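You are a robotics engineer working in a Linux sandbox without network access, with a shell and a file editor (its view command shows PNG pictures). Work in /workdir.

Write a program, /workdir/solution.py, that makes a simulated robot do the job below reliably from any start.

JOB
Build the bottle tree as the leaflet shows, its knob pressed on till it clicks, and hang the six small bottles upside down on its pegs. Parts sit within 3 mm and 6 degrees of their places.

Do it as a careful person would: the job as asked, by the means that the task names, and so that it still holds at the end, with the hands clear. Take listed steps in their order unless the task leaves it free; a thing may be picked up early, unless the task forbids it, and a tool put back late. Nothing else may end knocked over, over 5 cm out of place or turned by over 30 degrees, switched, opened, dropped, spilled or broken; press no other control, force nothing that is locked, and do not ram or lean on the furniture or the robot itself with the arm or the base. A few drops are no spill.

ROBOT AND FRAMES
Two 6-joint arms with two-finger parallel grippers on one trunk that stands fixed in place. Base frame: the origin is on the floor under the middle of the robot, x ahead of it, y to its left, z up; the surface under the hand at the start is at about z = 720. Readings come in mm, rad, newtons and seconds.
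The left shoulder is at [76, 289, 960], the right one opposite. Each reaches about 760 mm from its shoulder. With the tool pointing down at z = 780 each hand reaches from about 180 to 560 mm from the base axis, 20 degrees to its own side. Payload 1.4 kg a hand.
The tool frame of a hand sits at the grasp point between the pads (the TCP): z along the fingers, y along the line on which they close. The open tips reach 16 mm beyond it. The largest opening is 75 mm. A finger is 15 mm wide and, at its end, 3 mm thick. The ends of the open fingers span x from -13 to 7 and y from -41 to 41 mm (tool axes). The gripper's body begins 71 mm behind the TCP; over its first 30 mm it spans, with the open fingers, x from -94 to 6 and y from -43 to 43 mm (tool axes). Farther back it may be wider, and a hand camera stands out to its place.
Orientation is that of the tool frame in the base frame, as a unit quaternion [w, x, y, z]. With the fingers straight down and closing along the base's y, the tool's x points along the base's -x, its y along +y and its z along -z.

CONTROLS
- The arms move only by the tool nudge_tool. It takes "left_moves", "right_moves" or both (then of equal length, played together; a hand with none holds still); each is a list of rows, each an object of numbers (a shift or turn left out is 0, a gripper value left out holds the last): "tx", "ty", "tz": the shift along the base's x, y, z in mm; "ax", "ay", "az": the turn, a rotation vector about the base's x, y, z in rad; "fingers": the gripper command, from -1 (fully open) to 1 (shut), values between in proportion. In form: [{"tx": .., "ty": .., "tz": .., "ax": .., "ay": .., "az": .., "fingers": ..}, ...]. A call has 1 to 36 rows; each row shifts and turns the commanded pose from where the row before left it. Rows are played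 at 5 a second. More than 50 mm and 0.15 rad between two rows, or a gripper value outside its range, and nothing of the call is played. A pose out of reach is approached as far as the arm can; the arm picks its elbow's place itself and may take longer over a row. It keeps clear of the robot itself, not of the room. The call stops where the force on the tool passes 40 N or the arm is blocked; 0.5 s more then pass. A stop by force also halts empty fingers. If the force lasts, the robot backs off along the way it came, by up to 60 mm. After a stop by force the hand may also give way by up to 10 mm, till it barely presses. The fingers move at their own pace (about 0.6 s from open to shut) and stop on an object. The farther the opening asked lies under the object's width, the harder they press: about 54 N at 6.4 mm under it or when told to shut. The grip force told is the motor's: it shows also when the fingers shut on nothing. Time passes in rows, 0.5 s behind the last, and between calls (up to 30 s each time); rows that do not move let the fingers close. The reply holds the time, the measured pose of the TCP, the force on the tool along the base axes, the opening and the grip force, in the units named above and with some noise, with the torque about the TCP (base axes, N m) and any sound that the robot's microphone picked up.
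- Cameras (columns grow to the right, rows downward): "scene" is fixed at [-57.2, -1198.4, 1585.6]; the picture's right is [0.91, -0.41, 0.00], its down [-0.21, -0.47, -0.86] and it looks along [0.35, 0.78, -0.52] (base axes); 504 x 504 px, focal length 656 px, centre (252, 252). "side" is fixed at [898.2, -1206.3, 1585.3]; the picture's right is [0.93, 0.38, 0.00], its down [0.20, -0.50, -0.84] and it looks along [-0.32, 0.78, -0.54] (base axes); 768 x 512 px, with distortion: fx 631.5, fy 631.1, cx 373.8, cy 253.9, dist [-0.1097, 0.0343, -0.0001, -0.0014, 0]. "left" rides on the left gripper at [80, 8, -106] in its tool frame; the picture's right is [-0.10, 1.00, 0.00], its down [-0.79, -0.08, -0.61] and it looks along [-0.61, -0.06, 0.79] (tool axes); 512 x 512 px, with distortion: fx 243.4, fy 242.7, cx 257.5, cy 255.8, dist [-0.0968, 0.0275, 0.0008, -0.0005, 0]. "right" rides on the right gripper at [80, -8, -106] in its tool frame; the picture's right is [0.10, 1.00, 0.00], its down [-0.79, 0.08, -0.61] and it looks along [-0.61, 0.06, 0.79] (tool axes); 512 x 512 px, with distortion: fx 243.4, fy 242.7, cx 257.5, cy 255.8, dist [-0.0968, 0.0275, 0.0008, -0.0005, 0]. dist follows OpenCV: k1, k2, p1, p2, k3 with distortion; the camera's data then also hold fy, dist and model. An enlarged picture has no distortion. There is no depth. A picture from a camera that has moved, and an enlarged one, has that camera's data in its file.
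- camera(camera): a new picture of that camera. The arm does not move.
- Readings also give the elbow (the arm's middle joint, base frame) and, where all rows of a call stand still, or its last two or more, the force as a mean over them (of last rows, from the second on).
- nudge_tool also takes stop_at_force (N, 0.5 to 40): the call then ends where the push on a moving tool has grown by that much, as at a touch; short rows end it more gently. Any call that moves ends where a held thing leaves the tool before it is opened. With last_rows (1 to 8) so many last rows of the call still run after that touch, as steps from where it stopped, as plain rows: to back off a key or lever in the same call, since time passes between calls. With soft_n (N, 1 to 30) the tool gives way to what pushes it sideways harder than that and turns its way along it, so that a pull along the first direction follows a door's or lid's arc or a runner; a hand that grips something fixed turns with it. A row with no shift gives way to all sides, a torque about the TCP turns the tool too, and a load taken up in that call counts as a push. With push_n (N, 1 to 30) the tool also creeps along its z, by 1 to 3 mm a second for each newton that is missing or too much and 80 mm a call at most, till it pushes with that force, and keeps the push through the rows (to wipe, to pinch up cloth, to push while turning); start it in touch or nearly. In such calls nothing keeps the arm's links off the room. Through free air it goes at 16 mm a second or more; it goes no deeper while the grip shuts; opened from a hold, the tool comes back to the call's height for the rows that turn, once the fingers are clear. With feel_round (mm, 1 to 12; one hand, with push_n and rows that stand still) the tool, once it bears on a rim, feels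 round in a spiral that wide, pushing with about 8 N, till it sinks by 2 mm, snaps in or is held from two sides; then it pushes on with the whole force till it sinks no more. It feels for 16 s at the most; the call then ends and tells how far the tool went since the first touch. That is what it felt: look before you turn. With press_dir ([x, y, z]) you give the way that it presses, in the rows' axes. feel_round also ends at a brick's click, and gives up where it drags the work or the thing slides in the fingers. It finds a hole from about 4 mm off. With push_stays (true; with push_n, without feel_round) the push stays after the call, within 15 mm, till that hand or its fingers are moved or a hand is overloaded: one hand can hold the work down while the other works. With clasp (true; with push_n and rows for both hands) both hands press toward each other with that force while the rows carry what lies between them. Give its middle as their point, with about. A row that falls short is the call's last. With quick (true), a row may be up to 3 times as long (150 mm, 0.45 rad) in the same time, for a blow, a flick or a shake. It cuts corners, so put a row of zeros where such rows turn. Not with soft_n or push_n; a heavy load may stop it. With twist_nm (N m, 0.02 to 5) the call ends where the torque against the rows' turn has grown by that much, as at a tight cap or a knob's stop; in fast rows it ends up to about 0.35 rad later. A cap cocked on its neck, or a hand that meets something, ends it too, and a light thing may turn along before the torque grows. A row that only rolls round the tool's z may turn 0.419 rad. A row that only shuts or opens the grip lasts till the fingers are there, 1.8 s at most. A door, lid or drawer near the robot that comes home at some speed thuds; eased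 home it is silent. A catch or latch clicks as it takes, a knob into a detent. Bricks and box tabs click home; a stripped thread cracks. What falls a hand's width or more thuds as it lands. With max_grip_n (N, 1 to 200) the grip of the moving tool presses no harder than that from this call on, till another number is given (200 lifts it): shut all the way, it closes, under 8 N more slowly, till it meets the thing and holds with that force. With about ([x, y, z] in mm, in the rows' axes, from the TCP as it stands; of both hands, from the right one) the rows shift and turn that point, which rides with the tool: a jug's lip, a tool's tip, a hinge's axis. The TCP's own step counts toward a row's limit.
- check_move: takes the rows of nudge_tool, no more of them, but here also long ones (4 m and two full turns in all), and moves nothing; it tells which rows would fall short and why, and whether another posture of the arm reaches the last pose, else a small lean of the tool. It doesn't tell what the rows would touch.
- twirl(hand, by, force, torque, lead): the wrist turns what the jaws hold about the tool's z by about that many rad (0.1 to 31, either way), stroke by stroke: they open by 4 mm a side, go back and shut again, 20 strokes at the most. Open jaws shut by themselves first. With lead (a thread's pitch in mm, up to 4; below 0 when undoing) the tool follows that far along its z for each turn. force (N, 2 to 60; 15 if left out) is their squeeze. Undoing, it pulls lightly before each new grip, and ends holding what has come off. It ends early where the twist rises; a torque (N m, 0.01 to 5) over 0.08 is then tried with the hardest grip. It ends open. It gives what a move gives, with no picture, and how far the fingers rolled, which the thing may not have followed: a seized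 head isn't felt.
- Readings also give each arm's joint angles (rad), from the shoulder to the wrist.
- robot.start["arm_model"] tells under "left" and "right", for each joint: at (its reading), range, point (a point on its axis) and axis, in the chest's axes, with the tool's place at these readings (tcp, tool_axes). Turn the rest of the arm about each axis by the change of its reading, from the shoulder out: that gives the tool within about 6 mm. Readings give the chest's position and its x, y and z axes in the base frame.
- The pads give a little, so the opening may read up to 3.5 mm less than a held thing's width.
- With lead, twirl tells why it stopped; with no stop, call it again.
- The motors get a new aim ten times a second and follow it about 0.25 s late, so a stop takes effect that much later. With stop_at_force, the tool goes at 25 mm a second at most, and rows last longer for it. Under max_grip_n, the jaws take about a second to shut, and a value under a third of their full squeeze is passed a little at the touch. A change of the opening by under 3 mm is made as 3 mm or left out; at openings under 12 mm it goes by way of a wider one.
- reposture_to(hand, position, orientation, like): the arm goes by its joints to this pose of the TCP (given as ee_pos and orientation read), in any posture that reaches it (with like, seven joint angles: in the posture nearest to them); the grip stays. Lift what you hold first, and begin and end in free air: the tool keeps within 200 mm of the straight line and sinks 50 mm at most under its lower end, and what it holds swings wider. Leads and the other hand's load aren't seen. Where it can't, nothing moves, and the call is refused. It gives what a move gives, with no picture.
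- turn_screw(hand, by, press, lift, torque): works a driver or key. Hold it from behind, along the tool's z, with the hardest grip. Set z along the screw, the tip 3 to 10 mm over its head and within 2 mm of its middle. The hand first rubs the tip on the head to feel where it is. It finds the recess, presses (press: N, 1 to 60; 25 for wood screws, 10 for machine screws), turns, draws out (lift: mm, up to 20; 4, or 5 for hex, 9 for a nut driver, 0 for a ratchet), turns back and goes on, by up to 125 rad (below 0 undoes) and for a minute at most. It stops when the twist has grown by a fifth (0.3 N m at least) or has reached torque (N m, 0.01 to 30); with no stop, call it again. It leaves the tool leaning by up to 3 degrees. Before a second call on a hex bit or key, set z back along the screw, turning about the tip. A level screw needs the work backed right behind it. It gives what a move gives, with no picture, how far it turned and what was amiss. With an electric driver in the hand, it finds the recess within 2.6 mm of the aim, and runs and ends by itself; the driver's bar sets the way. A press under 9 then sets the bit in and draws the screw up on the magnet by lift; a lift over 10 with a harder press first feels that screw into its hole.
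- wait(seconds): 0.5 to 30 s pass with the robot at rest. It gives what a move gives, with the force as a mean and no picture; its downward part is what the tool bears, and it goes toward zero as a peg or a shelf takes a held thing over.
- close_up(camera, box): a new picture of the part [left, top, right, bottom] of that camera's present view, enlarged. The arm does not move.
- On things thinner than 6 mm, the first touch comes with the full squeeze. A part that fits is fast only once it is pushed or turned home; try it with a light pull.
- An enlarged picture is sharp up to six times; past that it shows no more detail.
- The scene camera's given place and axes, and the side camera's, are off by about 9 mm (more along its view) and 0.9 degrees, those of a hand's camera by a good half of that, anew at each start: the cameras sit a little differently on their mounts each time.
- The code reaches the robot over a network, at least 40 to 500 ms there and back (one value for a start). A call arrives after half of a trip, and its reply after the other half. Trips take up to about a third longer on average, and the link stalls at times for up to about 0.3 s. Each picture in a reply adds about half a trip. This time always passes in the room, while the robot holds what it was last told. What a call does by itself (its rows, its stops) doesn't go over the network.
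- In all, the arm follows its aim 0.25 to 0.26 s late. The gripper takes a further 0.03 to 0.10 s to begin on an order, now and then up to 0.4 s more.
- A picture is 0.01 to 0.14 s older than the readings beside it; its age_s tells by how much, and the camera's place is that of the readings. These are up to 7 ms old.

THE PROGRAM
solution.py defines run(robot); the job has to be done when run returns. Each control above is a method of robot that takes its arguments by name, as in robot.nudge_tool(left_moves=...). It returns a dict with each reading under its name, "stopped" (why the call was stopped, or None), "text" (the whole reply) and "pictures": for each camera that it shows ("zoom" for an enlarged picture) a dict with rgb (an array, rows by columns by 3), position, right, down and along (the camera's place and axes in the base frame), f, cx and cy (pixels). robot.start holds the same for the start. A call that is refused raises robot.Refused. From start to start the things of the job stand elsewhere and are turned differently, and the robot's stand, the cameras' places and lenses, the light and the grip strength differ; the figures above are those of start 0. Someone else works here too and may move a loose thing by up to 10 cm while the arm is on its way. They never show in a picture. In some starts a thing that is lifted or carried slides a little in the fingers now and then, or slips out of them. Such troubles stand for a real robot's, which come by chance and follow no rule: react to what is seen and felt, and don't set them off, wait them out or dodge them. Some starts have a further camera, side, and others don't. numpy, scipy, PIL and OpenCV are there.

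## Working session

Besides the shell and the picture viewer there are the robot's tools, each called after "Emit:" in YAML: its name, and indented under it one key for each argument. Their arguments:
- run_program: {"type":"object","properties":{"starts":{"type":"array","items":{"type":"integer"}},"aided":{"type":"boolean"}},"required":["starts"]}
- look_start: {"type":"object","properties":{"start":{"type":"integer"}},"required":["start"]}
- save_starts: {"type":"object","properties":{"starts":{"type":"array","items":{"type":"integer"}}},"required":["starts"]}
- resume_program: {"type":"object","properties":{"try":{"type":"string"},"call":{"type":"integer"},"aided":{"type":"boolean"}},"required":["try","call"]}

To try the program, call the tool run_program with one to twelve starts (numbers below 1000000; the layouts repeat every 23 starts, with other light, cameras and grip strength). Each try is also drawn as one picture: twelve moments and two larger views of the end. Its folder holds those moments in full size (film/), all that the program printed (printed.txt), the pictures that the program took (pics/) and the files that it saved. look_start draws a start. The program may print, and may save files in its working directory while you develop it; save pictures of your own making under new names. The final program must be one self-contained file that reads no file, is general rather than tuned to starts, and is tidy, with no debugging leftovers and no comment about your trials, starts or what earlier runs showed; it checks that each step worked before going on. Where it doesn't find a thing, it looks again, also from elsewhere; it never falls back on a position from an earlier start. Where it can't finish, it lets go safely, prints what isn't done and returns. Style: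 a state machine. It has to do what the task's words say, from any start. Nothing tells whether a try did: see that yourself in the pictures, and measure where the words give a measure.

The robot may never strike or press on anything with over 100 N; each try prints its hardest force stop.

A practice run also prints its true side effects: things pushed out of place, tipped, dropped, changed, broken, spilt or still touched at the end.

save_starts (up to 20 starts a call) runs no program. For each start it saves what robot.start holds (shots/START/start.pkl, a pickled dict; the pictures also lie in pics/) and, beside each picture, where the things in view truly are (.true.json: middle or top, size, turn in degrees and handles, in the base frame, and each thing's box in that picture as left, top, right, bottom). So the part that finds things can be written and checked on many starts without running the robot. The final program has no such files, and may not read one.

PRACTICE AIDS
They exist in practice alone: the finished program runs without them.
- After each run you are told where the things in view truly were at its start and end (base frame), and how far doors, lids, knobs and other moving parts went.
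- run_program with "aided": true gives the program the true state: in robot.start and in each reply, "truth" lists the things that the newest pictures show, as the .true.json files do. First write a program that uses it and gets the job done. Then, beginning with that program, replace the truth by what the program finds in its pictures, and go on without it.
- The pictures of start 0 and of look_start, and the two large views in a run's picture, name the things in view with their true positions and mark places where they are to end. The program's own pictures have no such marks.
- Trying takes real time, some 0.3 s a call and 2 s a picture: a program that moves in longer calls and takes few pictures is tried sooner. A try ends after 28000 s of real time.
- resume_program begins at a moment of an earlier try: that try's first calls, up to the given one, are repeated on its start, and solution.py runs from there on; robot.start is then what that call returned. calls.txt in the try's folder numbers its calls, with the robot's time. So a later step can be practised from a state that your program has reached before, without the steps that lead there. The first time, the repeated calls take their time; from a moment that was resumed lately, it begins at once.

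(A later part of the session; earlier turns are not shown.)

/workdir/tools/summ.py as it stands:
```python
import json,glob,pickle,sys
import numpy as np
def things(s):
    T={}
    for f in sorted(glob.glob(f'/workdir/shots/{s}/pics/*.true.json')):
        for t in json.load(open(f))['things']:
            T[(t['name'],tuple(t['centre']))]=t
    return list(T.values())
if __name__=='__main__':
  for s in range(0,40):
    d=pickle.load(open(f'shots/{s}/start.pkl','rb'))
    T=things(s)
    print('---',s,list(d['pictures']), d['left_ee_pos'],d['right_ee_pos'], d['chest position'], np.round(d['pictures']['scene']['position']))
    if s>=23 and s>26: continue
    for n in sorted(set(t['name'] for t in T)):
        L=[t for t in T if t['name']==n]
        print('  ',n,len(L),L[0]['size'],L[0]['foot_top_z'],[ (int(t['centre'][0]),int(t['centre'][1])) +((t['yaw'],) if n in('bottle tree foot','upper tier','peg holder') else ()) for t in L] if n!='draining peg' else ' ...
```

View /workdir/start0/pics/000_scene.png

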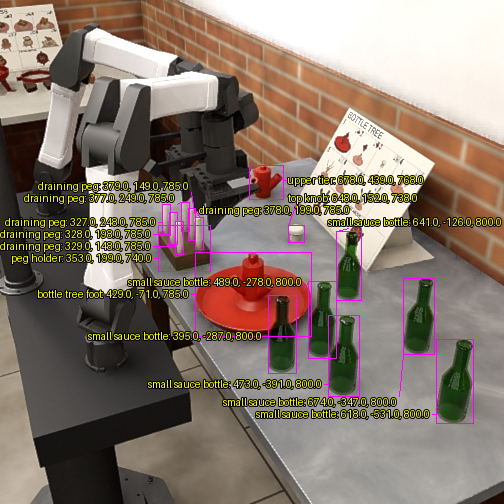

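```bash
cd /workdir && ls runs/008_start16 runs/008_start16/pics | head -100 && sed -n '/^def run/,$p' solution.py && cat dev/vis0.py && cat dev/cal1.py dev/cal2.py dev/cal4.py
```

```text
runs/008_start16:
calls.txt
film
film.png
log.pkl
pics
printed.txt
solution.py

runs/008_start16/pics:
000_left.json
000_left.png
000_right.json
000_right.png
000_scene.json
000_scene.png
000_side.json
000_side.png
004_zoom.json
004_zoom.png
006_zoom.json
006_zoom.png
009_zoom.json
009_zoom.png
011_zoom.json
011_zoom.png
013_zoom.json
013_zoom.png
016_zoom.json
016_zoom.png
018_zoom.json
018_zoom.png
021_zoom.json
021_zoom.png
023_zoom.json
023_zoom.png
025_zoom.json
025_zoom.png
028_zoom.json
028_zoom.png
030_zoom.json
030_zoom.png
033_zoom.json
033_zoom.png
037_zoom.json
037_zoom.png
043_zoom.json
043_zoom.png
045_zoom.json
045_zoom.png
048_zoom.json
048_zoom.png
051_zoom.json
051_zoom.png
053_zoom.json
053_zoom.png
055_zoom.json
055_zoom.png
058_zoom.json
058_zoom.png
060_zoom.json
060_zoom.png
063_zoom.json
063_zoom.png
065_zoom.json
065_zoom.png
067_zoom.json
067_zoom.png
070_zoom.json
070_zoom.png
073_zoom.json
073_zoom.png
075_zoom.json
075_zoom.png
083_zoom.json
083_zoom.png
084_scene.json
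084_scene.png
086_scene.json
086_scene.png
088_scene.json
088_scene.png
091_scene.json
091_scene.png
097_zoom.json
097_zoom.png
098_scene.json
098_scene.png
100_scene.json
100_scene.png
102_scene.json
102_scene.png
105_scene.json
105_scene.png
def run(robot):
    global VERB
    L,R=Arm(robot,'left'),Arm(robot,'right');rng=np.random.default_rng(1)
    tree=np.array([477,-14,790.])
    for A,O in((L,R),(R,L)):
        O.go(forward(O.hand,[.6*SIDE[O.hand],.0,-.1,1.2,0,0]))
        Q=rng.uniform(LOW+.1,HIGH-.1,(600000,6));Q[:,0]=rng.uniform(-1.5,.3,len(Q))*SIDE[A.hand];T=forward(A.hand,Q);C=T@A.mount
        X=carry(inv(C),tree[None])[:,0];d=np.linalg.norm(X,axis=1)
        ok=(d>260)&(d<420)&(abs(X[:,0]/X[:,2])<.3)&(X[:,1]/X[:,2]<-.3)&(X[:,1]/X[:,2]>-.6)&(X[:,2]>0)&(T[:,2,3]>960)&(C[:,2,3]>960)&(T[:,0,3]>280)&(T[:,0,3]<650)&(C[:,0,3]>200)&(T[:,2,2]<.1)
        Q=Q[ok][:14];q=inverse(A.hand,A.cmd)[0];print(len(Q))
        while len(Q):
            k=np.abs(Q-q).sum(1).argmin();q=Q[k];Q=np.delete(Q,k,0)
            A.go(forward(A.hand,q),2);A.shot(tree,135,False)
    VERB=True
    R.go(forward('right',[.3,.0,-.1,1.2,0,0]))
    def rim(az,lift=0):
        e=np.array([np.cos(az),np.sin(az),0]);z=-(e*np.sin(.44)+UP*np.cos(.44));x=np.cross(UP,e)*SG;y=np.cross(z,x)
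        return pose(np.stack([x,y,z],1)@about(1,TL),[477,-14,720]+e*128.5+UP*24-z*lift)
    global SG,TL
    best=[]
    for SG in(1,-1):
        for TL in np.radians(np.arange(-45,46,15)):
            best.append((min(inverse('right',rim(a,l))[1] for a in np.radians([150,180,210]) for l in(0,80)),SG,TL))
    print(sorted(best)[-4:]);_,SG,TL=max(best)
    a0,a1=np.radians([150,210])
    for rep in range(2):
        robot.nudge_tool(right_moves=[dict(fingers=0)])
        R.go(rim(a0,80),1);R.play([rim(a0,l) for l in(60,40,25,15,8,8,8)],stop_at_force=15)
        r=robot.nudge_tool(right_moves=[dict(fingers=1)]);print(r['right_gripper_width'],r['right_grip_force'],r['right_ee_pos'],r['right_wrist_force'])
        robot.close_up(camera='right',box=[150,120,360,330]);print(truth(robot))
        for a in np.linspace(a0,a1,13)[1:].reshape(2,6):
            R.play([rim(b,8) for b in a]);print(truth(robot))
        r=robot.nudge_tool(right_moves=[dict(fingers=0)]);R.play([rim(a1,l) for l in(20,50,80)]);print(truth(robot))
    pickle.dump(LOG,open('log.pkl','wb'))
# prototype: lathe models, contours, edge search (used for offline shape calibration)
import cv2, numpy as np
from kin import *

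class View:
    def __init__(s,p):
        s.rgb=np.asarray(p['rgb'])[...,:3].astype(np.float32)
        s.h,s.w=s.rgb.shape[:2]
        s.f=np.array([p['f'],p.get('fy',p['f'])],float); s.c=np.array([p['cx'],p['cy']],float)-0.5
        s.dist=np.array(p['dist'],float) if p.get('dist') is not None else np.zeros(5)
        U,_,V=np.linalg.svd(np.stack([p['right'],p['down'],p['along']],1))
        s.T=pose(U@V,p['position'])
        s.log=cv2.GaussianBlur(np.log(s.rgb+25),(0,0),0.8)
    def pix(s,X):
        u=X[...,:2]/np.maximum(X[...,2:],1e-3); k1,k2,p1,p2,k3=s.dist
        x,y=u[...,0],u[...,1]; r=x*x+y*y; g=1+r*(k1+r*(k2+r*k3))
        return np.stack([x*g+2*p1*x*y+p2*(r+2*x*x),y*g+p1*(r+2*y*y)+2*p2*x*y],-1)*s.f+s.c

def basis(a):
    e=unit(np.cross([0,1.,0] if abs(a[1])<.9 else [1.,0,0],a)); return np.stack([e,np.cross(a,e),a],1)

def hits(lathes,P,D,tmin,tmax):
    out=np.zeros(len(P),bool)
    for F,prof,_ in lathes:
        p=(P-F[:3,3])@F[:3,:3]; d=D@F[:3,:3]
        for (r0,h0),(r1,h1) in zip(prof[:-1],prof[1:]):
            if abs(h1-h0)<1e-6:
                t=(h0-p[:,2])/np.where(abs(d[:,2])<1e-9,1e-9,d[:,2]); r=np.hypot(*(p[:,:2]+t[:,None]*d[:,:2]).T)
                out|=(t>tmin)&(t<tmax)&(r>=min(r0,r1))&(r<=max(r0,r1))
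            else:
                k=(r1-r0)/(h1-h0); rp=r0+k*(p[:,2]-h0)
                a=d[:,0]**2+d[:,1]**2-(k*d[:,2])**2; b=p[:,0]*d[:,0]+p[:,1]*d[:,1]-rp*k*d[:,2]; c=p[:,0]**2+p[:,1]**2-rp*rp
                q=b*b-a*c; a=np.where(abs(a)<1e-12,1e-12,a)
                for sg in(-1,1):
                    t=(-b+sg*np.sqrt(np.maximum(q,0)))/a; h=p[:,2]+t*d[:,2]
                    out|=(q>0)&(t>tmin)&(t<tmax)&(h>=min(h0,h1))&(h<=max(h0,h1))
    return out

def samples(lathes,c,step):
    """rows: lathe, profile position, phi, kind(0 line sil,1 circle sil,2 crease)"""
    S=[]
    for li,(F,prof,crease) in enumerate(lathes):
        cl=(c-F[:3,3])@F[:3,:3]; rho=np.hypot(*cl[:2]); pc=np.arctan2(cl[1],cl[0]); prof=np.array(prof,float)
        dd=np.diff(prof,axis=0); N=unit(np.stack([dd[:,1],-dd[:,0]],1))
        for i,(n,(r,h)) in enumerate(zip(N,prof)):
            if n[0]>0.05:
                v=(r-n[1]/n[0]*(cl[2]-h))/rho
                L=np.hypot(*dd[i]); m=int(L/step)
                if abs(v)<1 and m:
                    for sg in(-1,1):
                        for t in(np.arange(m)+.5)/m: S.append((li,i+t,pc+sg*np.arccos(v),0))
            if i>0 and r>0:
                m=max(12,int(2*np.pi*r/step)); ph=np.arange(m)*2*np.pi/m
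                fa=[nn[0]*(rho*np.cos(ph-pc)-r)+nn[1]*(cl[2]-h)>0 for nn in(N[i-1],n)]
                convex=N[i-1][0]*n[1]-N[i-1][1]*n[0]>0
                for p_,a,b in zip(ph,*fa):
                    if a!=b and convex: S.append((li,i,p_,1))
                    elif a and b and i in crease: S.append((li,i,p_,2))
    return np.array(S)

def points(lathes,S):
    P=np.zeros((len(S),3));Tn=P.copy();Nn=P.copy()
    for li,(F,prof,_) in enumerate(lathes):
        m=S[:,0]==li; prof=np.array(prof,float); u=S[m,1]; ph=S[m,2]; ix=np.arange(len(prof))
        r=np.interp(u,ix,prof[:,0]);h=np.interp(u,ix,prof[:,1])
        dd=unit(np.diff(prof,axis=0)); i=np.minimum(u.astype(int),len(dd)-1); d=dd[i]
        line=(S[m,3]==0)[:,None]; d=np.where(line,d,unit(d+dd[np.maximum(i-1,0)]))
        e=np.stack([np.cos(ph),np.sin(ph),0*ph],1)
        P[m]=(e*r[:,None]+UP*h[:,None])@F[:3,:3].T+F[:3,3]
        Tn[m]=np.where(line,e*d[:,:1]+UP*d[:,1:],np.cross(UP,e))@F[:3,:3].T
        Nn[m]=(e*d[:,1:]-UP*d[:,:1])@F[:3,:3].T
    return P,Tn,Nn

def visible(lathes,T,view,step):
    c=inv(T)[:3,3]; S=samples(lathes,c,step); P,Tn,Nn=points(lathes,S)
    Q=P+.25*Nn; ok=~hits(lathes,Q,c-Q,0.001,1)
    X=carry(T,P); u=view.pix(X); ok&=(X[:,2]>10)&(u>2).all(1)&(u<[view.w-3,view.h-3]).all(1)
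    t=unit(view.pix(carry(T,P+.1*Tn))-u); n=np.stack([t[:,1],-t[:,0]],1)
    n*=np.sign((n*(view.pix(carry(T,P+.1*Nn))-u)).sum(1)+1e-12)[:,None]
    return S[ok],u[ok],n[ok]

def profile(view,u,n,W):
    s=np.arange(-W-1,W+1.01,.5); t=np.stack([n[:,1],-n[:,0]],1); acc=0
    for k in(-2,-1,0,1,2):
        g=(u+k*t)[:,None]+s[None,:,None]*n[:,None]
        acc=acc+cv2.remap(view.log,g[...,0].astype(np.float32),g[...,1].astype(np.float32),cv2.INTER_LINEAR,borderMode=cv2.BORDER_REPLICATE)
    return s[1:-1],(acc[:,2:]-acc[:,:-2])/5

def search(view,u,n,W):
    s,G=profile(view,u,n,W); g=np.linalg.norm(G,axis=2)
    pk=(g[:,1:-1]>g[:,:-2])&(g[:,1:-1]>=g[:,2:])
    sc=np.where(pk,g[:,1:-1]*np.exp(-.5*(s[1:-1]/(.6*W))**2),0); j=sc.argmax(1)+1; i=np.arange(len(u))
    a,b,c=g[i,j-1],g[i,j],g[i,j+1]
    return s[j]+.25*(a-c)/np.minimum(a-2*b+c,-1e-9),np.where(sc.max(1)>0,b,0)

def draw(view,u,col=(0,255,255),k=2,im=None):
    if im is None: im=cv2.resize(view.rgb[...,::-1].astype(np.uint8),None,fx=k,fy=k,interpolation=cv2.INTER_CUBIC)
    for p in u: cv2.circle(im,tuple(int(v) for v in ((p+.5)*k-.5)*16),16,col,-1,cv2.LINE_AA,4)
    return im
import sys; sys.path[:0]=['/workdir/dev','/workdir/tools']
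from vis0 import *
from mont import mont
import pickle,json
np.set_printoptions(precision=2,suppress=True,linewidth=170)
D=dict(rb=117,rt=130,ht=22,wall=3,fl=4,sk=38,skh=16,rc=24,hc=110,tilt=35,mr=48,mz=80,ro=13,ri=8,
  trc=24,thc=85,tmr=48,tmz=60,sr=9,sh=97)
def sockets(D,mr,mz):
    t=np.radians(D['tilt']);L=[]
    for k in range(3):
        F=pose(about(2,k*2*np.pi/3))@pose(about(1,t),[mr,0,mz])
        L.append((F,[(0,-58),(D['ro'],-58),(D['ro'],0),(D['ri'],0),(D['ri'],-28),(0,-28)],[2,3]))
    return L
def foot(D):
    return [(pose(),[(0,0),(D['rb'],0),(D['rt'],D['ht']),(D['rt']-D['wall'],D['ht']),(D['rb']-D['wall'],D['fl']),(D['sk'],D['fl']),(D['rc'],D['skh']),(D['rc'],D['hc']),(0,D['hc'])],[4,5,7])]+sockets(D,D['mr'],D['mz'])
def tier(D):
    return [(pose(),[(0,0),(D['trc'],0),(D['trc'],D['thc']),(D['sr'],D['thc']),(D['sr'],D['sh']-1.5),(D['sr']-1.5,D['sh']),(0,D['sh'])],[2])]+sockets(D,D['tmr'],D['tmz'])
LOG=pickle.load(open('/workdir/runs/006_start4/log.pkl','rb'))
pics=[l for l in LOG if l[0]=='pic']
full=[View(l[2]) for l in pics[0::2]];zoom=[View(l[2]) for l in pics[1::2]]
TF=pose(about(2,np.radians(-179)),[453,-14,720]);TT=pose(about(2,np.radians(165)),[487,266,720])
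if __name__=='__main__':
    ims=[]
    for i in[0,4,5,6,9,12]:
        v=zoom[i];m,T=(tier(D),TT) if 6<=i<10 else(foot(D),TF)
        S,u,n=visible(m,inv(v.T)@T,v,2);ims.append(draw(v,u))
    mont(ims,'/workdir/tmp/m1.png',3,600)
from cal1 import *
from scipy.optimize import least_squares
def grad(v,k):
    im=cv2.GaussianBlur(v.log,(0,0),k); gx=cv2.Sobel(im,cv2.CV_32F,1,0)/8; gy=cv2.Sobel(im,cv2.CV_32F,0,1)/8
    a=(gx*gx).sum(2);b=(gy*gy).sum(2);c=(gx*gy).sum(2);m=a+b+(0.012/k)**2
    return (a-b)/m,2*c/m
def coarse(v,m,T,yaws,W=70,k=2.5):
    A,B=grad(v,k);best=(-9,)
    for y in yaws:
        Tc=inv(v.T)@T@pose(about(2,np.radians(y)));S,u,n=visible(m,Tc,v,2)
        ui=np.round(u).astype(int);Ap=np.pad(A,W);Bp=np.pad(B,W);acc=0
        for (x,yy),nn in zip(ui,n):
            acc=acc+Ap[yy:yy+2*W+1,x:x+2*W+1]*(nn[0]**2-nn[1]**2)+Bp[yy:yy+2*W+1,x:x+2*W+1]*2*nn[0]*nn[1]
        acc/=len(u);j=np.unravel_index(acc.argmax(),acc.shape)
        if acc.max()>best[0]:
            X=carry(Tc,[0,0,60.]);d=np.array([j[1]-W,j[0]-W])/v.f
            a=unit(X);b=unit(X/X[2]+[*d,0]);best=(acc.max(),y,pose(turn(np.cross(a,b)))@Tc)
    return best
def joint(model,D,keys,groups,Ws):
    # groups: list of [views, Tcam_body]
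    for W in Ws:
        M=[]
        for vs,T in groups:
            mm=[]
            for v in vs:
                Wv=max(2,W*v.f[0]/900) if v.f[0]<300 else W
                S,u,n=visible(model(D),T,v,1.5 if v.f[0]>300 else 4);s,g=search(v,u,n,Wv);ok=g>0.025
                mm.append((v,S[ok],(u+s[:,None]*n)[ok],n[ok],np.minimum(g[ok]/.12,1)))
            M.append(mm)
        def unpack(x):
            d=dict(D);d.update(zip(keys,x));return d,[T@pose(turn(y[:3]/100),y[3:]) for (vs,T),y in zip(groups,x[len(keys):].reshape(-1,6))]
        def res(x):
            d,Ts=unpack(x);m=model(d);r=[(x[:len(keys)]-[D[k] for k in keys])*.3]
            for mm,T in zip(M,Ts):
                for v,S,u,n,w in mm: r.append(((v.pix(carry(T,points(m,S)[0]))-u)*n).sum(1)*w)
            return np.concatenate(r)
        o=least_squares(res,np.r_[[D[k] for k in keys],np.zeros(6*len(groups))],loss='cauchy',f_scale=max(.4,W/6),max_nfev=6)
        D,Ts=unpack(o.x)
        for g,T in zip(groups,Ts): g[1]=T
        print(W,np.median(abs(o.fun)).round(2),{k:round(D[k],2) for k in keys},flush=True)
    return D
if __name__=='__main__':
    G=[]
    for i in[0,1,2,3,4,5,12,13]:
        sc,y,T=coarse(zoom[i],foot(D),TF,[-30,30]);print(i,sc,y);G.append([[zoom[i],full[i]],T])
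    D=joint(foot,D,[],G,[20,14])
    D=joint(foot,D,['rb','ht','fl','sk','rc','hc','tilt','mr','mz','ro','ri'],G,[12,9,6,4,3,3])
    mont([draw(g[0][0],visible(foot(D),g[1],g[0][0],2)[1]) for g in G[:5]]+[draw(G[0][0][1],visible(foot(D),G[0][1],G[0][0][1],4)[1])],'/workdir/tmp/m1.png',3,640)
    G2=[]
    for i in[6,7,8,9]:
        sc,y,T=coarse(zoom[i],tier(D),TT,[-30,30]);print(i,sc,y);G2.append([[zoom[i]],T])
    D=joint(tier,D,[],G2,[20,14])
    D=joint(tier,D,['trc','thc','tmr','tmz','sr','sh'],G2,[12,9,6,4,3,3])
    mont([draw(g[0][0],visible(tier(D),g[1],g[0][0],2)[1]) for g in G2],'/workdir/tmp/m2.png',2,640)
    pickle.dump((D,[g[1] for g in G],[g[1] for g in G2]),open('/workdir/tmp/cal2.pkl','wb'))
from cal3 import *
import json
def load(f):
    p=json.load(open(f[:-4]+'.json'));p['rgb']=cv2.imread(f)[...,::-1];return View(p)
B=dict(r=26.5,h1=88,h2=115,rn=12.5,h3=153,rl=14,h4=156,rt=12.5,ri=9.5,kr=13,kh=20,kh2=24,kh3=32,kt=16,kw=12.5,pc=2,pr=7.5,pt=5.5)
def bottle(B): return [(pose(),[(0,0),(B['r']-2,0),(B['r'],2),(B['r'],B['h1']),(B['rn'],B['h2']),(B['rn'],B['h3']),(B['rl'],B['h4']),(B['rl'],158.5),(B['rt'],160),(B['ri'],160),(B['ri'],130),(0,130)],[9])]
def knob(B): return [(pose(),[(0,0),(B['kr'],0),(B['kw'],B['kh']),(20,B['kh2']),(20,B['kh3']),(B['kt']+2.5,34.8),(B['kt'],36),(0,36)],[])]
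def pegs(B): return [(pose(None,[x,y,8]),[(0,32),(B['pr'],32),(B['pr'],115-B['pc']),(B['pt'],115),(0,115)],[3]) for x in(-50,0,50) for y in(-25,25)]
if __name__=='__main__':
    R='/workdir/runs/003_start0/pics/';ims=[]
    for m,keys,L in((bottle,['h1','h2','rn','h3','rl','h4'],[(load(R+'008_zoom.png'),[618,-531,720],0),(zoom[15],[466,-332,720],0),(zoom[14],[466,-332,720],0)]),
        (knob,['kr','kw','kh2','kh3','kt'],[(load(R+'004_zoom.png'),[648,152,720],0),(load(R+'006_zoom.png'),[648,152,720],0),(zoom[8],[532,381,720],0)]),
        (pegs,['pr','pc','pt'],[(load(R+'007_zoom.png'),[353,199,720],-89),(load(R+'011_zoom.png'),[353,199,720],-89),(zoom[11],[326,213,720],-95)])):
        G=[[[v],coarse(v,m(B),pose(None,p),[y],W=90,k=2)[2]] for v,p,y in L]
        B=joint(m,B,[],G,[10,6]);B=joint(m,B,keys,G,[6,4,3,2])
        for g in G:
            v=g[0][0];u=visible(m(B),g[1],v,2)[1];im=draw(v,u,k=4);c=u.mean(0)*4;r=int(np.ptp(u,axis=0).max()*2.3)
            ims.append(cv2.resize(cv2.getRectSubPix(im,(2*r,2*r),tuple(c)),(600,600),interpolation=cv2.INTER_AREA))
    mont(ims,'/workdir/tmp/m1.png',3)
    # spigot top corners, back-projected from the top view
    D,TG,_=pickle.load(open('/workdir/tmp/cal3.pkl','rb'));v=zoom[5];T=TG[5]
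    g=np.stack(np.meshgrid(np.linspace(-20,20,800),np.linspace(20,-20,800)),-1);out=[]
    for z in(130.7,127.7):
        u=v.pix(carry(T,np.concatenate([g,np.full((800,800,1),z)],-1))).astype(np.float32)
        im=cv2.remap(v.rgb[...,::-1],u[...,0],u[...,1],cv2.INTER_CUBIC).clip(0,255).astype(np.uint8)
        for k in range(0,800,100): im[k]=255;im[:,k]=255
        out.append(im)
    mont(out,'/workdir/tmp/m2.png',2,600)
```

```bash
cd /workdir && cat runs/008_start16/printed.txt | tail -40; cat dev/reach1.py dev/reach2.py; python tools/summ.py | head -170
```

```text
14
14
right t 109.7 None err [0.258 2.796 1.056] dq [ -9.    -21.     25.204 -32.     29.796  12.   ] F [-4.2, -2.4, -5.4] []
[(np.float64(0.2578746958008957), 1, np.float64(-0.7853981633974483)), (np.float64(0.3625869610427286), 1, np.float64(0.0)), (np.float64(0.4654767102274113), 1, np.float64(-0.5235987755982988)), (np.float64(0.5992321263106444), 1, np.float64(-0.2617993877991494))]
right t 114.2 None err [-1.606 -2.888  8.32 ] dq [ -7.053 -31.261  12.376  15.117  17.531  14.171] F [-1.7, -4.0, 0.7] []
right t 118.1 None err [ 0.735  5.846 16.262] dq [  6.226 -34.943  -5.924  18.348  -3.423  11.041] F [-1.2, 0.7, 3.5] []
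0.0 40.8 [365.1, 58.2, 767.3] [-0.9, 1.1, 2.9]
[([477.0, -14.0, 785.0], -94.0, 0)]
right t 121.0 None err [ 2.808  2.    -2.638] dq [  6.59   21.307 -17.296  -6.368 -29.111  30.528] F [1.0, 4.3, -1.5] []
[([476.0, -16.0, 785.0], -92.0, 0)]
right t 122.9 None err [8.535 5.554 0.162] dq [  7.855  21.987 -17.605 -41.445 -23.587  42.046] F [4.2, 3.5, -3.1] []
[([475.0, -18.0, 785.0], -90.0, 0)]
right t 125.4 None err [13.594  6.988  4.02 ] dq [ -1.649  20.103 -18.564 -46.951 -12.033 -15.162] F [3.9, 2.6, -1.9] []
[([470.0, -21.0, 785.0], -91.0, 0)]
right t 129.4 None err [ 2.894 -0.688  6.52 ] dq [-11.053 -29.261  23.376 -19.883  21.531 -18.829] F [-2.3, -7.8, 0.3] []
right t 133.3 None err [ 0.835  6.846 16.362] dq [  6.226 -29.943 -19.924  32.348   0.577  11.041] F [-1.5, 0.9, 4.6] []
0.0 41.0 [363.4, 59.7, 765.0] [-1.4, 0.8, 2.0]
[([470.0, -21.0, 785.0], -91.0, 0)]
right t 136.3 None err [-0.992  1.4   -3.738] dq [  9.59   21.307 -26.296  21.632 -20.111  33.528] F [0.8, 4.2, -0.6] []
[([471.0, -23.0, 785.0], -89.0, 0)]
right t 138.2 None err [ 5.435  2.654 -0.338] dq [  5.855  14.987 -15.605 -15.445 -22.587  38.046] F [1.1, 2.1, -0.7] []
[([472.0, -24.0, 785.0], -88.0, 0)]
right t 140.5 None err [15.294  8.288  7.22 ] dq [ -1.649  15.103 -25.564 -42.951 -14.033 -11.162] F [4.6, 1.8, -1.5] []
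[([469.0, -25.0, 785.0], -88.0, 0)]
import sys; sys.path[:0]=['/workdir/dev','/workdir/tools']
from col import *
from summ import things
def layout(s):
    T=things(s);g=lambda n:[t for t in T if t['name']==n];P=lambda t,y=0:pose(about(2,np.radians(t['yaw']+y)),[*t['centre'][:2],720])
    return dict(foot=P(g('bottle tree foot')[0],30),holder=P(g('peg holder')[0]),bottles=[P(t) for t in g('small sauce bottle')],tier=P(g('upper tier')[0],-30),knob=P(g('top knob')[0]))
def ok(hand,Ts,C,boxes,width,m=8,room=.1):
    good=np.ones(Ts[0].shape[:-2],bool)
    for T in Ts:
        q,r=inverse(hand,T);good&=r>room
        if good.any():
            P,rad=arm_balls(hand,q[good],width);good[good]=clearance(P,rad,C,boxes)>m
    return good
roll=np.radians(np.arange(0,360,10))[None]
up=lambda d:pose(None,[0,0,d])
if __name__=='__main__':
  for s in range(23):
    L=layout(s);Tf=L['foot'];line=f'{s:2d} {Tf[0,3]:4.0f},{Tf[1,3]:4.0f} '
    be=np.arange(-60,91,15);G=grasp(np.radians(be)[:,None],15,roll)
    for k in range(6):
        C=tree_cyls(Tf)+sum([bottle_cyls(b) for b in L['bottles']],[])+[cyl(socket(Tf,j),7.5,0,87) for j in range(3 if k<3 else 6) if j!=k]
        P=socket(Tf,k)@up(87)@FLIP;az=np.degrees(np.arctan2(-P[1,2],-P[0,2]));line+=f'|{az:4.0f} '
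        for h in SIDE:
            g=ok(h,[P@G,P@up(-50)@G],C,[STAND],30).any(1);line+=''.join((h[0] if b<0 else h[0].upper()) if x else '.' for x,b in zip(g,be))+' '
    print(line)
from reach1 import *
ga=np.arange(-150,151,15)
print('gamma',ga)
f=lambda g:''.join('#' if x>2 else '+' if x else '.' for x in g.sum(1))
for g in(50,135):
    G=grasp(np.radians(ga)[:,None],g,roll);print('--- g',g,'pick by right')
    for p in[(300,-300),(400,-300),(500,-300),(600,-300),(700,-300),(780,-300)]:
        B=pose(None,[*p,720]);print(p,f(ok('right',[B@G,up(40)@B@G,B@G@up(-50)],[cyl(pose(),1,0,1)],[STAND],75)))
    for x in(330,400,480):
      print('tree',x)
      for az in range(-150,181,30):
        line=f'{az:5d} '
        for k in(0,3):
            Tf=pose(about(2,np.radians(az-20*k)),[x,0,720])
            C=tree_cyls(Tf)+[cyl(socket(Tf,j),7.5,0,87) for j in range(6) if j!=k]+sum([bottle_cyls(hung(Tf,j)) for j in range(3 if k<3 else 6) if j!=k],[])
            P=hung(Tf,k)
            line+=f(ok('right',[P@up(-15)@G,P@up(-100)@G],C,[STAND],65 if g<90 else 40))+'  '
        print(line)
--- 0 ['scene', 'right', 'left', 'side'] [321.3, 93.1, 957.5] [306.9, -127.0, 998.3] [0.1, -0.1, 959.9] [  -57. -1198.  1586.]
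   bottle tree foot 1 [260.0, 260.0, 130.0] [720.0, 850.0] [(429, -71, -94.0)]
   draining peg 6 [15.0, 15.0, 115.0] [728.0, 843.0] 
   peg holder 1 [140.0, 90.0, 40.0] [720.0, 760.0] [(353, 199, -89.0)]
   small sauce bottle 6 [53.0, 53.0, 160.0] [720.0, 880.0] [(641, -126), (473, -391), (674, -347), (395, -287), (489, -278), (618, -531)]
   top knob 1 [40.0, 40.0, 36.0] [720.0, 756.0] [(648, 152)]
   upper tier 1 [106.0, 96.0, 97.0] [720.0, 817.0] [(678, 439, 0.0)]
--- 1 ['scene', 'right', 'left', 'side'] [262.8, 460.9, 955.4] [261.6, -467.5, 973.3] [0.1, 0.1, 960.1] [ 244.  598. 1622.]
   bottle tree foot 1 [260.0, 260.0, 130.0] [720.0, 850.0] [(547, -56, 90.0)]
   draining peg 6 [15.0, 15.0, 115.0] [728.0, 843.0] 
   peg holder 1 [140.0, 90.0, 40.0] [720.0, 760.0] [(480, 217, -102.0)]
   small sauce bottle 6 [53.0, 53.0, 160.0] [720.0, 880.0] [(345, -59), (399, -533), (452, -385), (430, -263), (542, -286), (599, -397)]
   top knob 1 [40.0, 40.0, 36.0] [720.0, 756.0] [(674, 311)]
   upper tier 1 [106.0, 96.0, 97.0] [720.0, 817.0] [(639, 173, 108.0)]
--- 2 ['scene', 'right', 'left', 'side'] [276.5, 437.5, 954.0] [245.2, -489.7, 991.6] [0.1, 0.0, 959.8] [ 553.  754. 1479.]
   bottle tree foot 1 [260.0, 260.0, 130.0] [720.0, 850.0] [(586, -46, 168.0)]
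   draining peg 6 [15.0, 15.0, 115.0] [728.0, 843.0] 
   peg holder 1 [140.0, 90.0, 40.0] [720.0, 760.0] [(485, 254, -103.0)]
   small sauce bottle 6 [53.0, 53.0, 160.0] [720.0, 880.0] [(484, -313), (456, -589), (685, -328), (624, -432), (493, -415), (365, -470)]
   top knob 1 [40.0, 40.0, 36.0] [720.0, 756.0] [(665, 277)]
   upper tier 1 [106.0, 96.0, 97.0] [720.0, 817.0] [(365, -33, 102.0)]
--- 3 ['scene', 'right', 'left', 'side'] [292.5, 165.0, 1002.5] [264.9, -457.0, 954.6] [0.0, -0.1, 960.1] [ 226. -703. 1613.]
   bottle tree foot 1 [260.0, 260.0, 130.0] [720.0, 850.0] [(486, -38, -76.0)]
   draining peg 6 [15.0, 15.0, 115.0] [728.0, 843.0] 
   peg holder 1 [140.0, 90.0, 40.0] [720.0, 760.0] [(352, 253, -74.0)]
   small sauce bottle 6 [53.0, 53.0, 160.0] [720.0, 880.0] [(689, -48), (514, -353), (445, -242), (606, -252), (702, -352), (573, -487)]
   top knob 1 [40.0, 40.0, 36.0] [720.0, 756.0] [(537, 426)]
   upper tier 1 [106.0, 96.0, 97.0] [720.0, 817.0] [(511, 234, 91.0)]
--- 4 ['scene', 'right', 'left', 'side'] [313.3, 114.8, 958.1] [292.8, -157.4, 1024.1] [0.1, -0.1, 960.0] [ -64. 1325. 1880.]
   bottle tree foot 1 [260.0, 260.0, 130.0] [720.0, 850.0] [(453, -14, -179.0)]
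   draining peg 6 [15.0, 15.0, 115.0] [728.0, 843.0] 
   peg holder 1 [140.0, 90.0, 40.0] [720.0, 760.0] [(326, 213, -95.0)]
   small sauce bottle 6 [53.0, 53.0, 160.0] [720.0, 880.0] [(466, -332), (765, -338), (382, -416), (588, -209), (740, -215), (486, -470)]
   top knob 1 [40.0, 40.0, 36.0] [720.0, 756.0] [(532, 381)]
   upper tier 1 [106.0, 96.0, 97.0] [720.0, 817.0] [(487, 266, 165.0)]
--- 5 ['scene', 'right', 'left', 'side'] [247.0, 480.5, 954.6] [315.1, -101.1, 958.1] [-0.0, -0.0, 960.1] [ 364. 1162. 1616.]
   bottle tree foot 1 [260.0, 260.0, 130.0] [720.0, 850.0] [(427, 4, -105.0)]
   draining peg 6 [15.0, 15.0, 115.0] [728.0, 843.0] 
   peg holder 1 [140.0, 90.0, 40.0] [720.0, 760.0] [(487, 278, -94.0)]
   small sauce bottle 6 [53.0, 53.0, 160.0] [720.0, 880.0] [(756, 5), (572, -244), (697, -210), (441, -259), (685, -420), (545, -389)]
   top knob 1 [40.0, 40.0, 36.0] [720.0, 756.0] [(398, 482)]
   upper tier 1 [106.0, 96.0, 97.0] [720.0, 817.0] [(523, 480, -37.0)]
--- 6 ['scene', 'right', 'left', 'side'] [252.3, 473.9, 955.4] [266.8, -452.2, 954.8] [0.0, 0.1, 960.1] [ 247.  587. 1691.]
   bottle tree foot 1 [260.0, 260.0, 130.0] [720.0, 850.0] [(501, 58, 87.0)]
   draining peg 6 [15.0, 15.0, 115.0] [728.0, 843.0] 
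   peg holder 1 [140.0, 90.0, 40.0] [720.0, 760.0] [(439, 308, -71.0)]
   small sauce bottle 6 [53.0, 53.0, 160.0] [720.0, 880.0] [(497, -144), (510, -298), (691, -73), (522, -405), (420, -413), (684, -288)]
   top knob 1 [40.0, 40.0, 36.0] [720.0, 756.0] [(494, 512)]
   upper tier 1 [106.0, 96.0, 97.0] [720.0, 817.0] [(581, 341, -8.0)]
--- 7 ['scene', 'right', 'left', 'side'] [324.6, 84.3, 958.0] [305.9, -550.3, 957.7] [-0.0, 0.1, 960.0] [-228.  958. 2130.]
   bottle tree foot 1 [260.0, 260.0, 130.0] [720.0, 850.0] [(470, -71, -74.0)]
   draining peg 6 [15.0, 15.0, 115.0] [728.0, 843.0] 
   peg holder 1 [140.0, 90.0, 40.0] [720.0, 760.0] [(347, 207, -111.0)]
   small sauce bottle 6 [53.0, 53.0, 160.0] [720.0, 880.0] [(485, -379), (375, -481), (576, -449), (679, -94), (636, -300), (464, -297)]
   top knob 1 [40.0, 40.0, 36.0] [720.0, 756.0] [(621, 335)]
   upper tier 1 [106.0, 96.0, 97.0] [720.0, 817.0] [(379, 384, 93.0)]
--- 8 ['scene', 'right', 'left', 'side'] [292.6, 413.7, 952.2] [217.3, -504.0, 954.0] [0.1, -0.1, 960.1] [  62.  637. 1970.]
   bottle tree foot 1 [260.0, 260.0, 130.0] [720.0, 850.0] [(537, -128, -93.0)]
   draining peg 6 [15.0, 15.0, 115.0] [728.0, 843.0] 
   peg holder 1 [140.0, 90.0, 40.0] [720.0, 760.0] [(444, 137, -121.0)]
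   small sauce bottle 6 [53.0, 53.0, 160.0] [720.0, 880.0] [(498, -357), (488, -513), (412, -607), (650, -345), (592, -573), (398, -507)]
   top knob 1 [40.0, 40.0, 36.0] [720.0, 756.0] [(601, 116)]
   upper tier 1 [106.0, 96.0, 97.0] [720.0, 817.0] [(613, 333, 11.0)]
--- 9 ['scene', 'right', 'left', 'side'] [343.4, 299.4, 956.8] [271.4, -37.3, 957.3] [0.2, 0.1, 960.0] [ 147. -644. 1945.]
   bottle tree foot 1 [260.0, 260.0, 130.0] [720.0, 850.0] [(398, 158, -83.0)]
   draining peg 6 [15.0, 15.0, 115.0] [728.0, 843.0] 
   peg holder 1 [140.0, 90.0, 40.0] [720.0, 760.0] [(330, 423, -84.0)]
   small sauce bottle 6 [53.0, 53.0, 160.0] [720.0, 880.0] [(453, -161), (678, 89), (380, -49), (624, -288), (567, -50), (664, -187)]
   top knob 1 [40.0, 40.0, 36.0] [720.0, 756.0] [(502, 575)]
   upper tier 1 [106.0, 96.0, 97.0] [720.0, 817.0] [(566, 381, 99.0)]
--- 10 ['scene', 'right', 'left', 'side'] [300.8, 388.4, 979.7] [305.2, -251.7, 1011.0] [-0.1, -0.2, 960.0] [-353. -880. 2317.]
   bottle tree foot 1 [260.0, 260.0, 130.0] [720.0, 850.0] [(447, -109, -5.0)]
   draining peg 6 [15.0, 15.0, 115.0] [728.0, 843.0] 
   peg holder 1 [140.0, 90.0, 40.0] [720.0, 760.0] [(461, 168, -74.0)]
   small sauce bottle 6 [53.0, 53.0, 160.0] [720.0, 880.0] [(332, -421), (435, -519), (285, -648), (312, -511), (451, -398), (648, -364)]
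   top knob 1 [40.0, 40.0, 36.0] [720.0, 756.0] [(608, 216)]
   upper tier 1 [106.0, 96.0, 97.0] [720.0, 817.0] [(612, 94, 158.0)]
--- 11 ['scene', 'right', 'left', 'side'] [288.5, 416.2, 954.8] [273.2, -575.1, 958.3] [0.1, 0.1, 960.0] [ 300. -773. 1620.]
   bottle tree foot 1 [260.0, 260.0, 130.0] [720.0, 850.0] [(598, -88, 86.0)]
   draining peg 6 [15.0, 15.0, 115.0] [728.0, 843.0] 
   peg holder 1 [140.0, 90.0, 40.0] [720.0, 760.0] [(503, 171, -78.0)]
   small sauce bottle 6 [53.0, 53.0, 160.0] [720.0, 880.0] [(420, -286), (393, -96), (500, -311), (441, -502), (699, -285), (632, -408)]
   top knob 1 [40.0, 40.0, 36.0] [720.0, 756.0] [(638, 279)]
   upper tier 1 [106.0, 96.0, 97.0] [720.0, 817.0] [(674, 160, -140.0)]
--- 12 ['scene', 'right', 'left', 'side'] [323.2, 81.3, 957.9] [309.1, -538.2, 957.4] [0.1, -0.1, 960.0] [ 384.  620. 1652.]
   bottle tree foot 1 [260.0, 260.0, 130.0] [720.0, 850.0] [(500, -49, -93.0)]
   draining peg 6 [15.0, 15.0, 115.0] [728.0, 843.0] 
   peg holder 1 [140.0, 90.0, 40.0] [720.0, 760.0] [(410, 198, -121.0)]
   small sauce bottle 6 [53.0, 53.0, 160.0] [720.0, 880.0] [(511, -277), (383, -499), (679, -374), (707, -173), (398, -269), (437, -380)]
   top knob 1 [40.0, 40.0, 36.0] [720.0, 756.0] [(549, 448)]
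   upper tier 1 [106.0, 96.0, 97.0] [720.0, 817.0] [(572, 186, 88.0)]
--- 13 ['scene', 'right', 'left', 'side'] [298.7, 390.4, 955.4] [304.3, -251.5, 1011.5] [-0.1, 0.1, 960.0] [ -528. -1671.  2182.]
   bottle tree foot 1 [260.0, 260.0, 130.0] [720.0, 850.0] [(485, -162, -171.0)]
   draining peg 6 [15.0, 15.0, 115.0] [728.0, 843.0] 
   peg holder 1 [140.0, 90.0, 40.0] [720.0, 760.0] [(434, 137, -100.0)]
   small sauce bottle 6 [53.0, 53.0, 160.0] [720.0, 880.0] [(408, -378), (358, -493), (604, -602), (499, -430), (710, -217), (822, -227)]
   top knob 1 [40.0, 40.0, 36.0] [720.0, 756.0] [(616, 330)]
   upper tier 1 [106.0, 96.0, 97.0] [720.0, 817.0] [(617, 98, -162.0)]
--- 14 ['scene', 'right', 'left', 'side'] [329.3, 219.9, 1003.7] [281.4, -434.9, 954.6] [-0.1, -0.1, 960.1] [ 803.  703. 1578.]
   bottle tree foot 1 [260.0, 260.0, 130.0] [720.0, 850.0] [(413, 3, 1.0)]
   draining peg 6 [15.0, 15.0, 115.0] [728.0, 843.0] 
   peg holder 1 [140.0, 90.0, 40.0] [720.0, 760.0] [(430, 265, -89.0)]
   small sauce bottle 6 [53.0, 53.0, 160.0] [720.0, 880.0] [(416, -249), (635, -106), (486, -330), (600, 137), (609, -324), (337, -378)]
   top knob 1 [40.0, 40.0, 36.0] [720.0, 756.0] [(389, 470)]
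   upper tier 1 [106.0, 96.0, 97.0] [720.0, 817.0] [(564, 248, -3.0)]
--- 15 ['scene', 'right', 'left', 'side'] [260.1, 471.0, 1002.8] [269.6, -458.1, 986.2] [0.1, -0.1, 960.1] [ 234.  637. 1684.]
   bottle tree foot 1 [260.0, 260.0, 130.0] [720.0, 850.0] [(519, 8, -5.0)]
   draining peg 6 [15.0, 15.0, 115.0] [728.0, 843.0] 
   peg holder 1 [140.0, 90.0, 40.0] [720.0, 760.0] [(534, 279, -117.0)]
   small sauce bottle 6 [53.0, 53.0, 160.0] [720.0, 880.0] [(518, -241), (419, -335), (741, -261), (438, -208), (556, -356), (780, -363)]
   top knob 1 [40.0, 40.0, 36.0] [720.0, 756.0] [(656, 339)]
   upper tier 1 [106.0, 96.0, 97.0] [720.0, 817.0] [(384, 465, -40.0)]
--- 16 ['scene', 'right', 'left', 'side'] [264.5, 456.9, 980.3] [319.6, -529.2, 959.6] [0.1, -0.0, 960.2] [ 394.  812. 1411.]
   bottle tree foot 1 [260.0, 260.0, 130.0] [720.0, 850.0] [(477, -14, -93.0)]
   draining peg 6 [15.0, 15.0, 115.0] [728.0, 843.0] 
   peg holder 1 [140.0, 90.0, 40.0] [720.0, 760.0] [(483, 255, -74.0)]
   small sauce bottle 6 [53.0, 53.0, 160.0] [720.0, 880.0] [(445, -236), (659, -174), (592, -254), (733, -288), (474, -338), (654, -389)]
   top knob 1 [40.0, 40.0, 36.0] [720.0, 756.0] [(562, 414)]
   upper tier 1 [106.0, 96.0, 97.0] [720.0, 817.0] [(650, 220, 37.0)]
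--- 17 ['scene', 'right', 'left', 'side'] [272.2, 42.2, 958.2] [336.5, -207.1, 957.3] [0.1, -0.1, 960.0] [ 172. 1358. 1862.]
   bottle tree foot 1 [260.0, 260.0, 130.0] [720.0, 850.0] [(388, -39, -179.0)]
   draining peg 6 [15.0, 15.0, 115.0] [728.0, 843.0] 
   peg holder 1 [140.0, 90.0, 40.0] [720.0, 760.0] [(337, 203, -92.0)]
   small sauce bottle 6 [53.0, 53.0, 160.0] [720.0, 880.0] [(351, -335), (435, -409), (653, -464), (463, -312), (330, -463), (682, -163)]
   top knob 1 [40.0, 40.0, 36.0] [720.0, 756.0] [(452, 376)]
   upper tier 1 [106.0, 96.0, 97.0] [720.0, 817.0] [(592, 178, 88.0)]
--- 18 ['scene', 'right', 'left', 'side'] [279.3, 441.9, 954.4] [303.8, -550.3, 959.2] [0.1, 0.2, 960.1] [ 302.  565. 1699.]
   bottle tree foot 1 [260.0, 260.0, 130.0] [720.0, 850.0] [(564, -50, -3.0)]
   draining peg 6 [15.0, 15.0, 115.0] [728.0, 843.0] 
   peg holder 1 [140.0, 90.0, 40.0] [720.0, 760.0] [(464, 204, -83.0)]
   small sauce bottle 6 [53.0, 53.0, 160.0] [720.0, 880.0] [(439, -232), (759, -233), (484, -467), (553, -326), (708, -420), (391, -432)]
   top knob 1 [40.0, 40.0, 36.0] [720.0, 756.0] [(608, 446)]
   upper tier 1 [106.0, 96.0, 97.0] [720.0, 817.0] [(597, 182, 172.0)]
--- 19 ['scene', 'right', 'left', 'side'] [324.2, 92.3, 956.2] [237.7, -491.4, 989.0] [0.0, 0.1, 960.0] [-263.  684. 1749.]
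   bottle tree foot 1 [260.0, 260.0, 130.0] [720.0, 850.0] [(461, -38, -91.0)]
   draining peg 6 [15.0, 15.0, 115.0] [728.0, 843.0] 
   peg holder 1 [140.0, 90.0, 40.0] [720.0, 760.0] [(430, 261, -118.0)]
   small sauce bottle 6 [53.0, 53.0, 160.0] [720.0, 880.0] [(456, -502), (377, -395), (378, -303), (531, -297), (457, -266), (610, -376)]
   top knob 1 [40.0, 40.0, 36.0] [720.0, 756.0] [(540, 391)]
   upper tier 1 [106.0, 96.0, 97.0] [720.0, 817.0] [(607, 209, -52.0)]
--- 20 ['scene', 'right', 'left', 'side'] [292.2, 414.6, 955.9] [269.9, -577.3, 957.8] [-0.1, -0.0, 960.1] [ 430.  568. 1627.]
   bottle tree foot 1 [260.0, 260.0, 130.0] [720.0, 850.0] [(539, -102, -104.0)]
   draining peg 6 [15.0, 15.0, 115.0] [728.0, 843.0] 
   peg holder 1 [140.0, 90.0, 40.0] [720.0, 760.0] [(396, 182, -100.0)]
   small sauce bottle 6 [53.0, 53.0, 160.0] [720.0, 880.0] [(699, -384), (446, -312), (444, -420), (559, -447), (356, -356), (521, -558)]
   top knob 1 [40.0, 40.0, 36.0] [720.0, 756.0] [(342, 28)]
   upper tier 1 [106.0, 96.0, 97.0] [720.0, 817.0] [(540, 157, -106.0)]
--- 21 ['scene', 'right', 'left', 'side'] [306.6, 125.7, 982.1] [259.5, -465.8, 954.3] [0.1, 0.1, 960.0] [  79.  702. 1936.]
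   bottle tree foot 1 [260.0, 260.0, 130.0] [720.0, 850.0] [(523, -14, -83.0)]
   draining peg 6 [15.0, 15.0, 115.0] [728.0, 843.0] 
   peg holder 1 [140.0, 90.0, 40.0] [720.0, 760.0] [(391, 298, -82.0)]
   small sauce bottle 6 [53.0, 53.0, 160.0] [720.0, 880.0] [(506, -365), (739, -202), (386, -404), (645, -212), (502, -229), (401, -298)]
   top knob 1 [40.0, 40.0, 36.0] [720.0, 756.0] [(623, 348)]
   upper tier 1 [106.0, 96.0, 97.0] [720.0, 817.0] [(579, 221, -26.0)]
--- 22 ['scene', 'right', 'left', 'side'] [312.7, 241.3, 955.3] [269.2, -61.5, 956.9] [0.2, 0.1, 960.0] [ 862.  702. 1996.]
   bottle tree foot 1 [260.0, 260.0, 130.0] [720.0, 850.0] [(468, 64, 86.0)]
   draining peg 6 [15.0, 15.0, 115.0] [728.0, 843.0] 
   peg holder 1 [140.0, 90.0, 40.0] [720.0, 760.0] [(318, 328, -84.0)]
   small sauce bottle 6 [53.0, 53.0, 160.0] [720.0, 880.0] [(368, -373), (589, -150), (410, -279), (272, 5), (597, -332), (632, -441)]
   top knob 1 [40.0, 40.0, 36.0] [720.0, 756.0] [(640, 450)]
   upper tier 1 [106.0, 96.0, 97.0] [720.0, 817.0] [(455, 340, -179.0)]
--- 23 ['scene', 'right', 'left', 'side'] [305.8, 130.3, 957.1] [349.4, -183.9, 956.4] [0.0, -0.1, 960.0] [ -77.  641. 2046.]
   bottle tree foot 1 [260.0, 260.0, 130.0] [720.0, 850.0] [(429, -71, -94.0)]
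   draining peg 6 [15.0, 15.0, 115.0] [728.0, 843.0] 
   peg holder 1 [140.0, 90.0, 40.0] [720.0, 760.0] [(353, 199, -89.0)]
   small sauce bottle 6 [53.0, 53.0, 160.0] [720.0, 880.0] [(641, -126), (473, -391), (674, -347), (395, -287), (489, -278), (618, -531)]
   top knob 1 [40.0, 40.0, 36.0] [720.0, 756.0] [(648, 152)]
   upper tier 1 [106.0, 96.0, 97.0] [720.0, 817.0] [(678, 439, 0.0)]
--- 24 ['scene', 'right', 'left', 'side'] [264.4, 456.3, 1003.7] [258.7, -464.1, 953.9] [0.0, -0.3, 960.0] [ 429.  769. 1447.]
   bottle tree foot 1 [260.0, 260.0, 130.0] [720.0, 850.0] [(547, -56, 90.0)]Exception ignored on flushing sys.stdout:
BrokenPipeError: [Errno 32] Broken pipe
```

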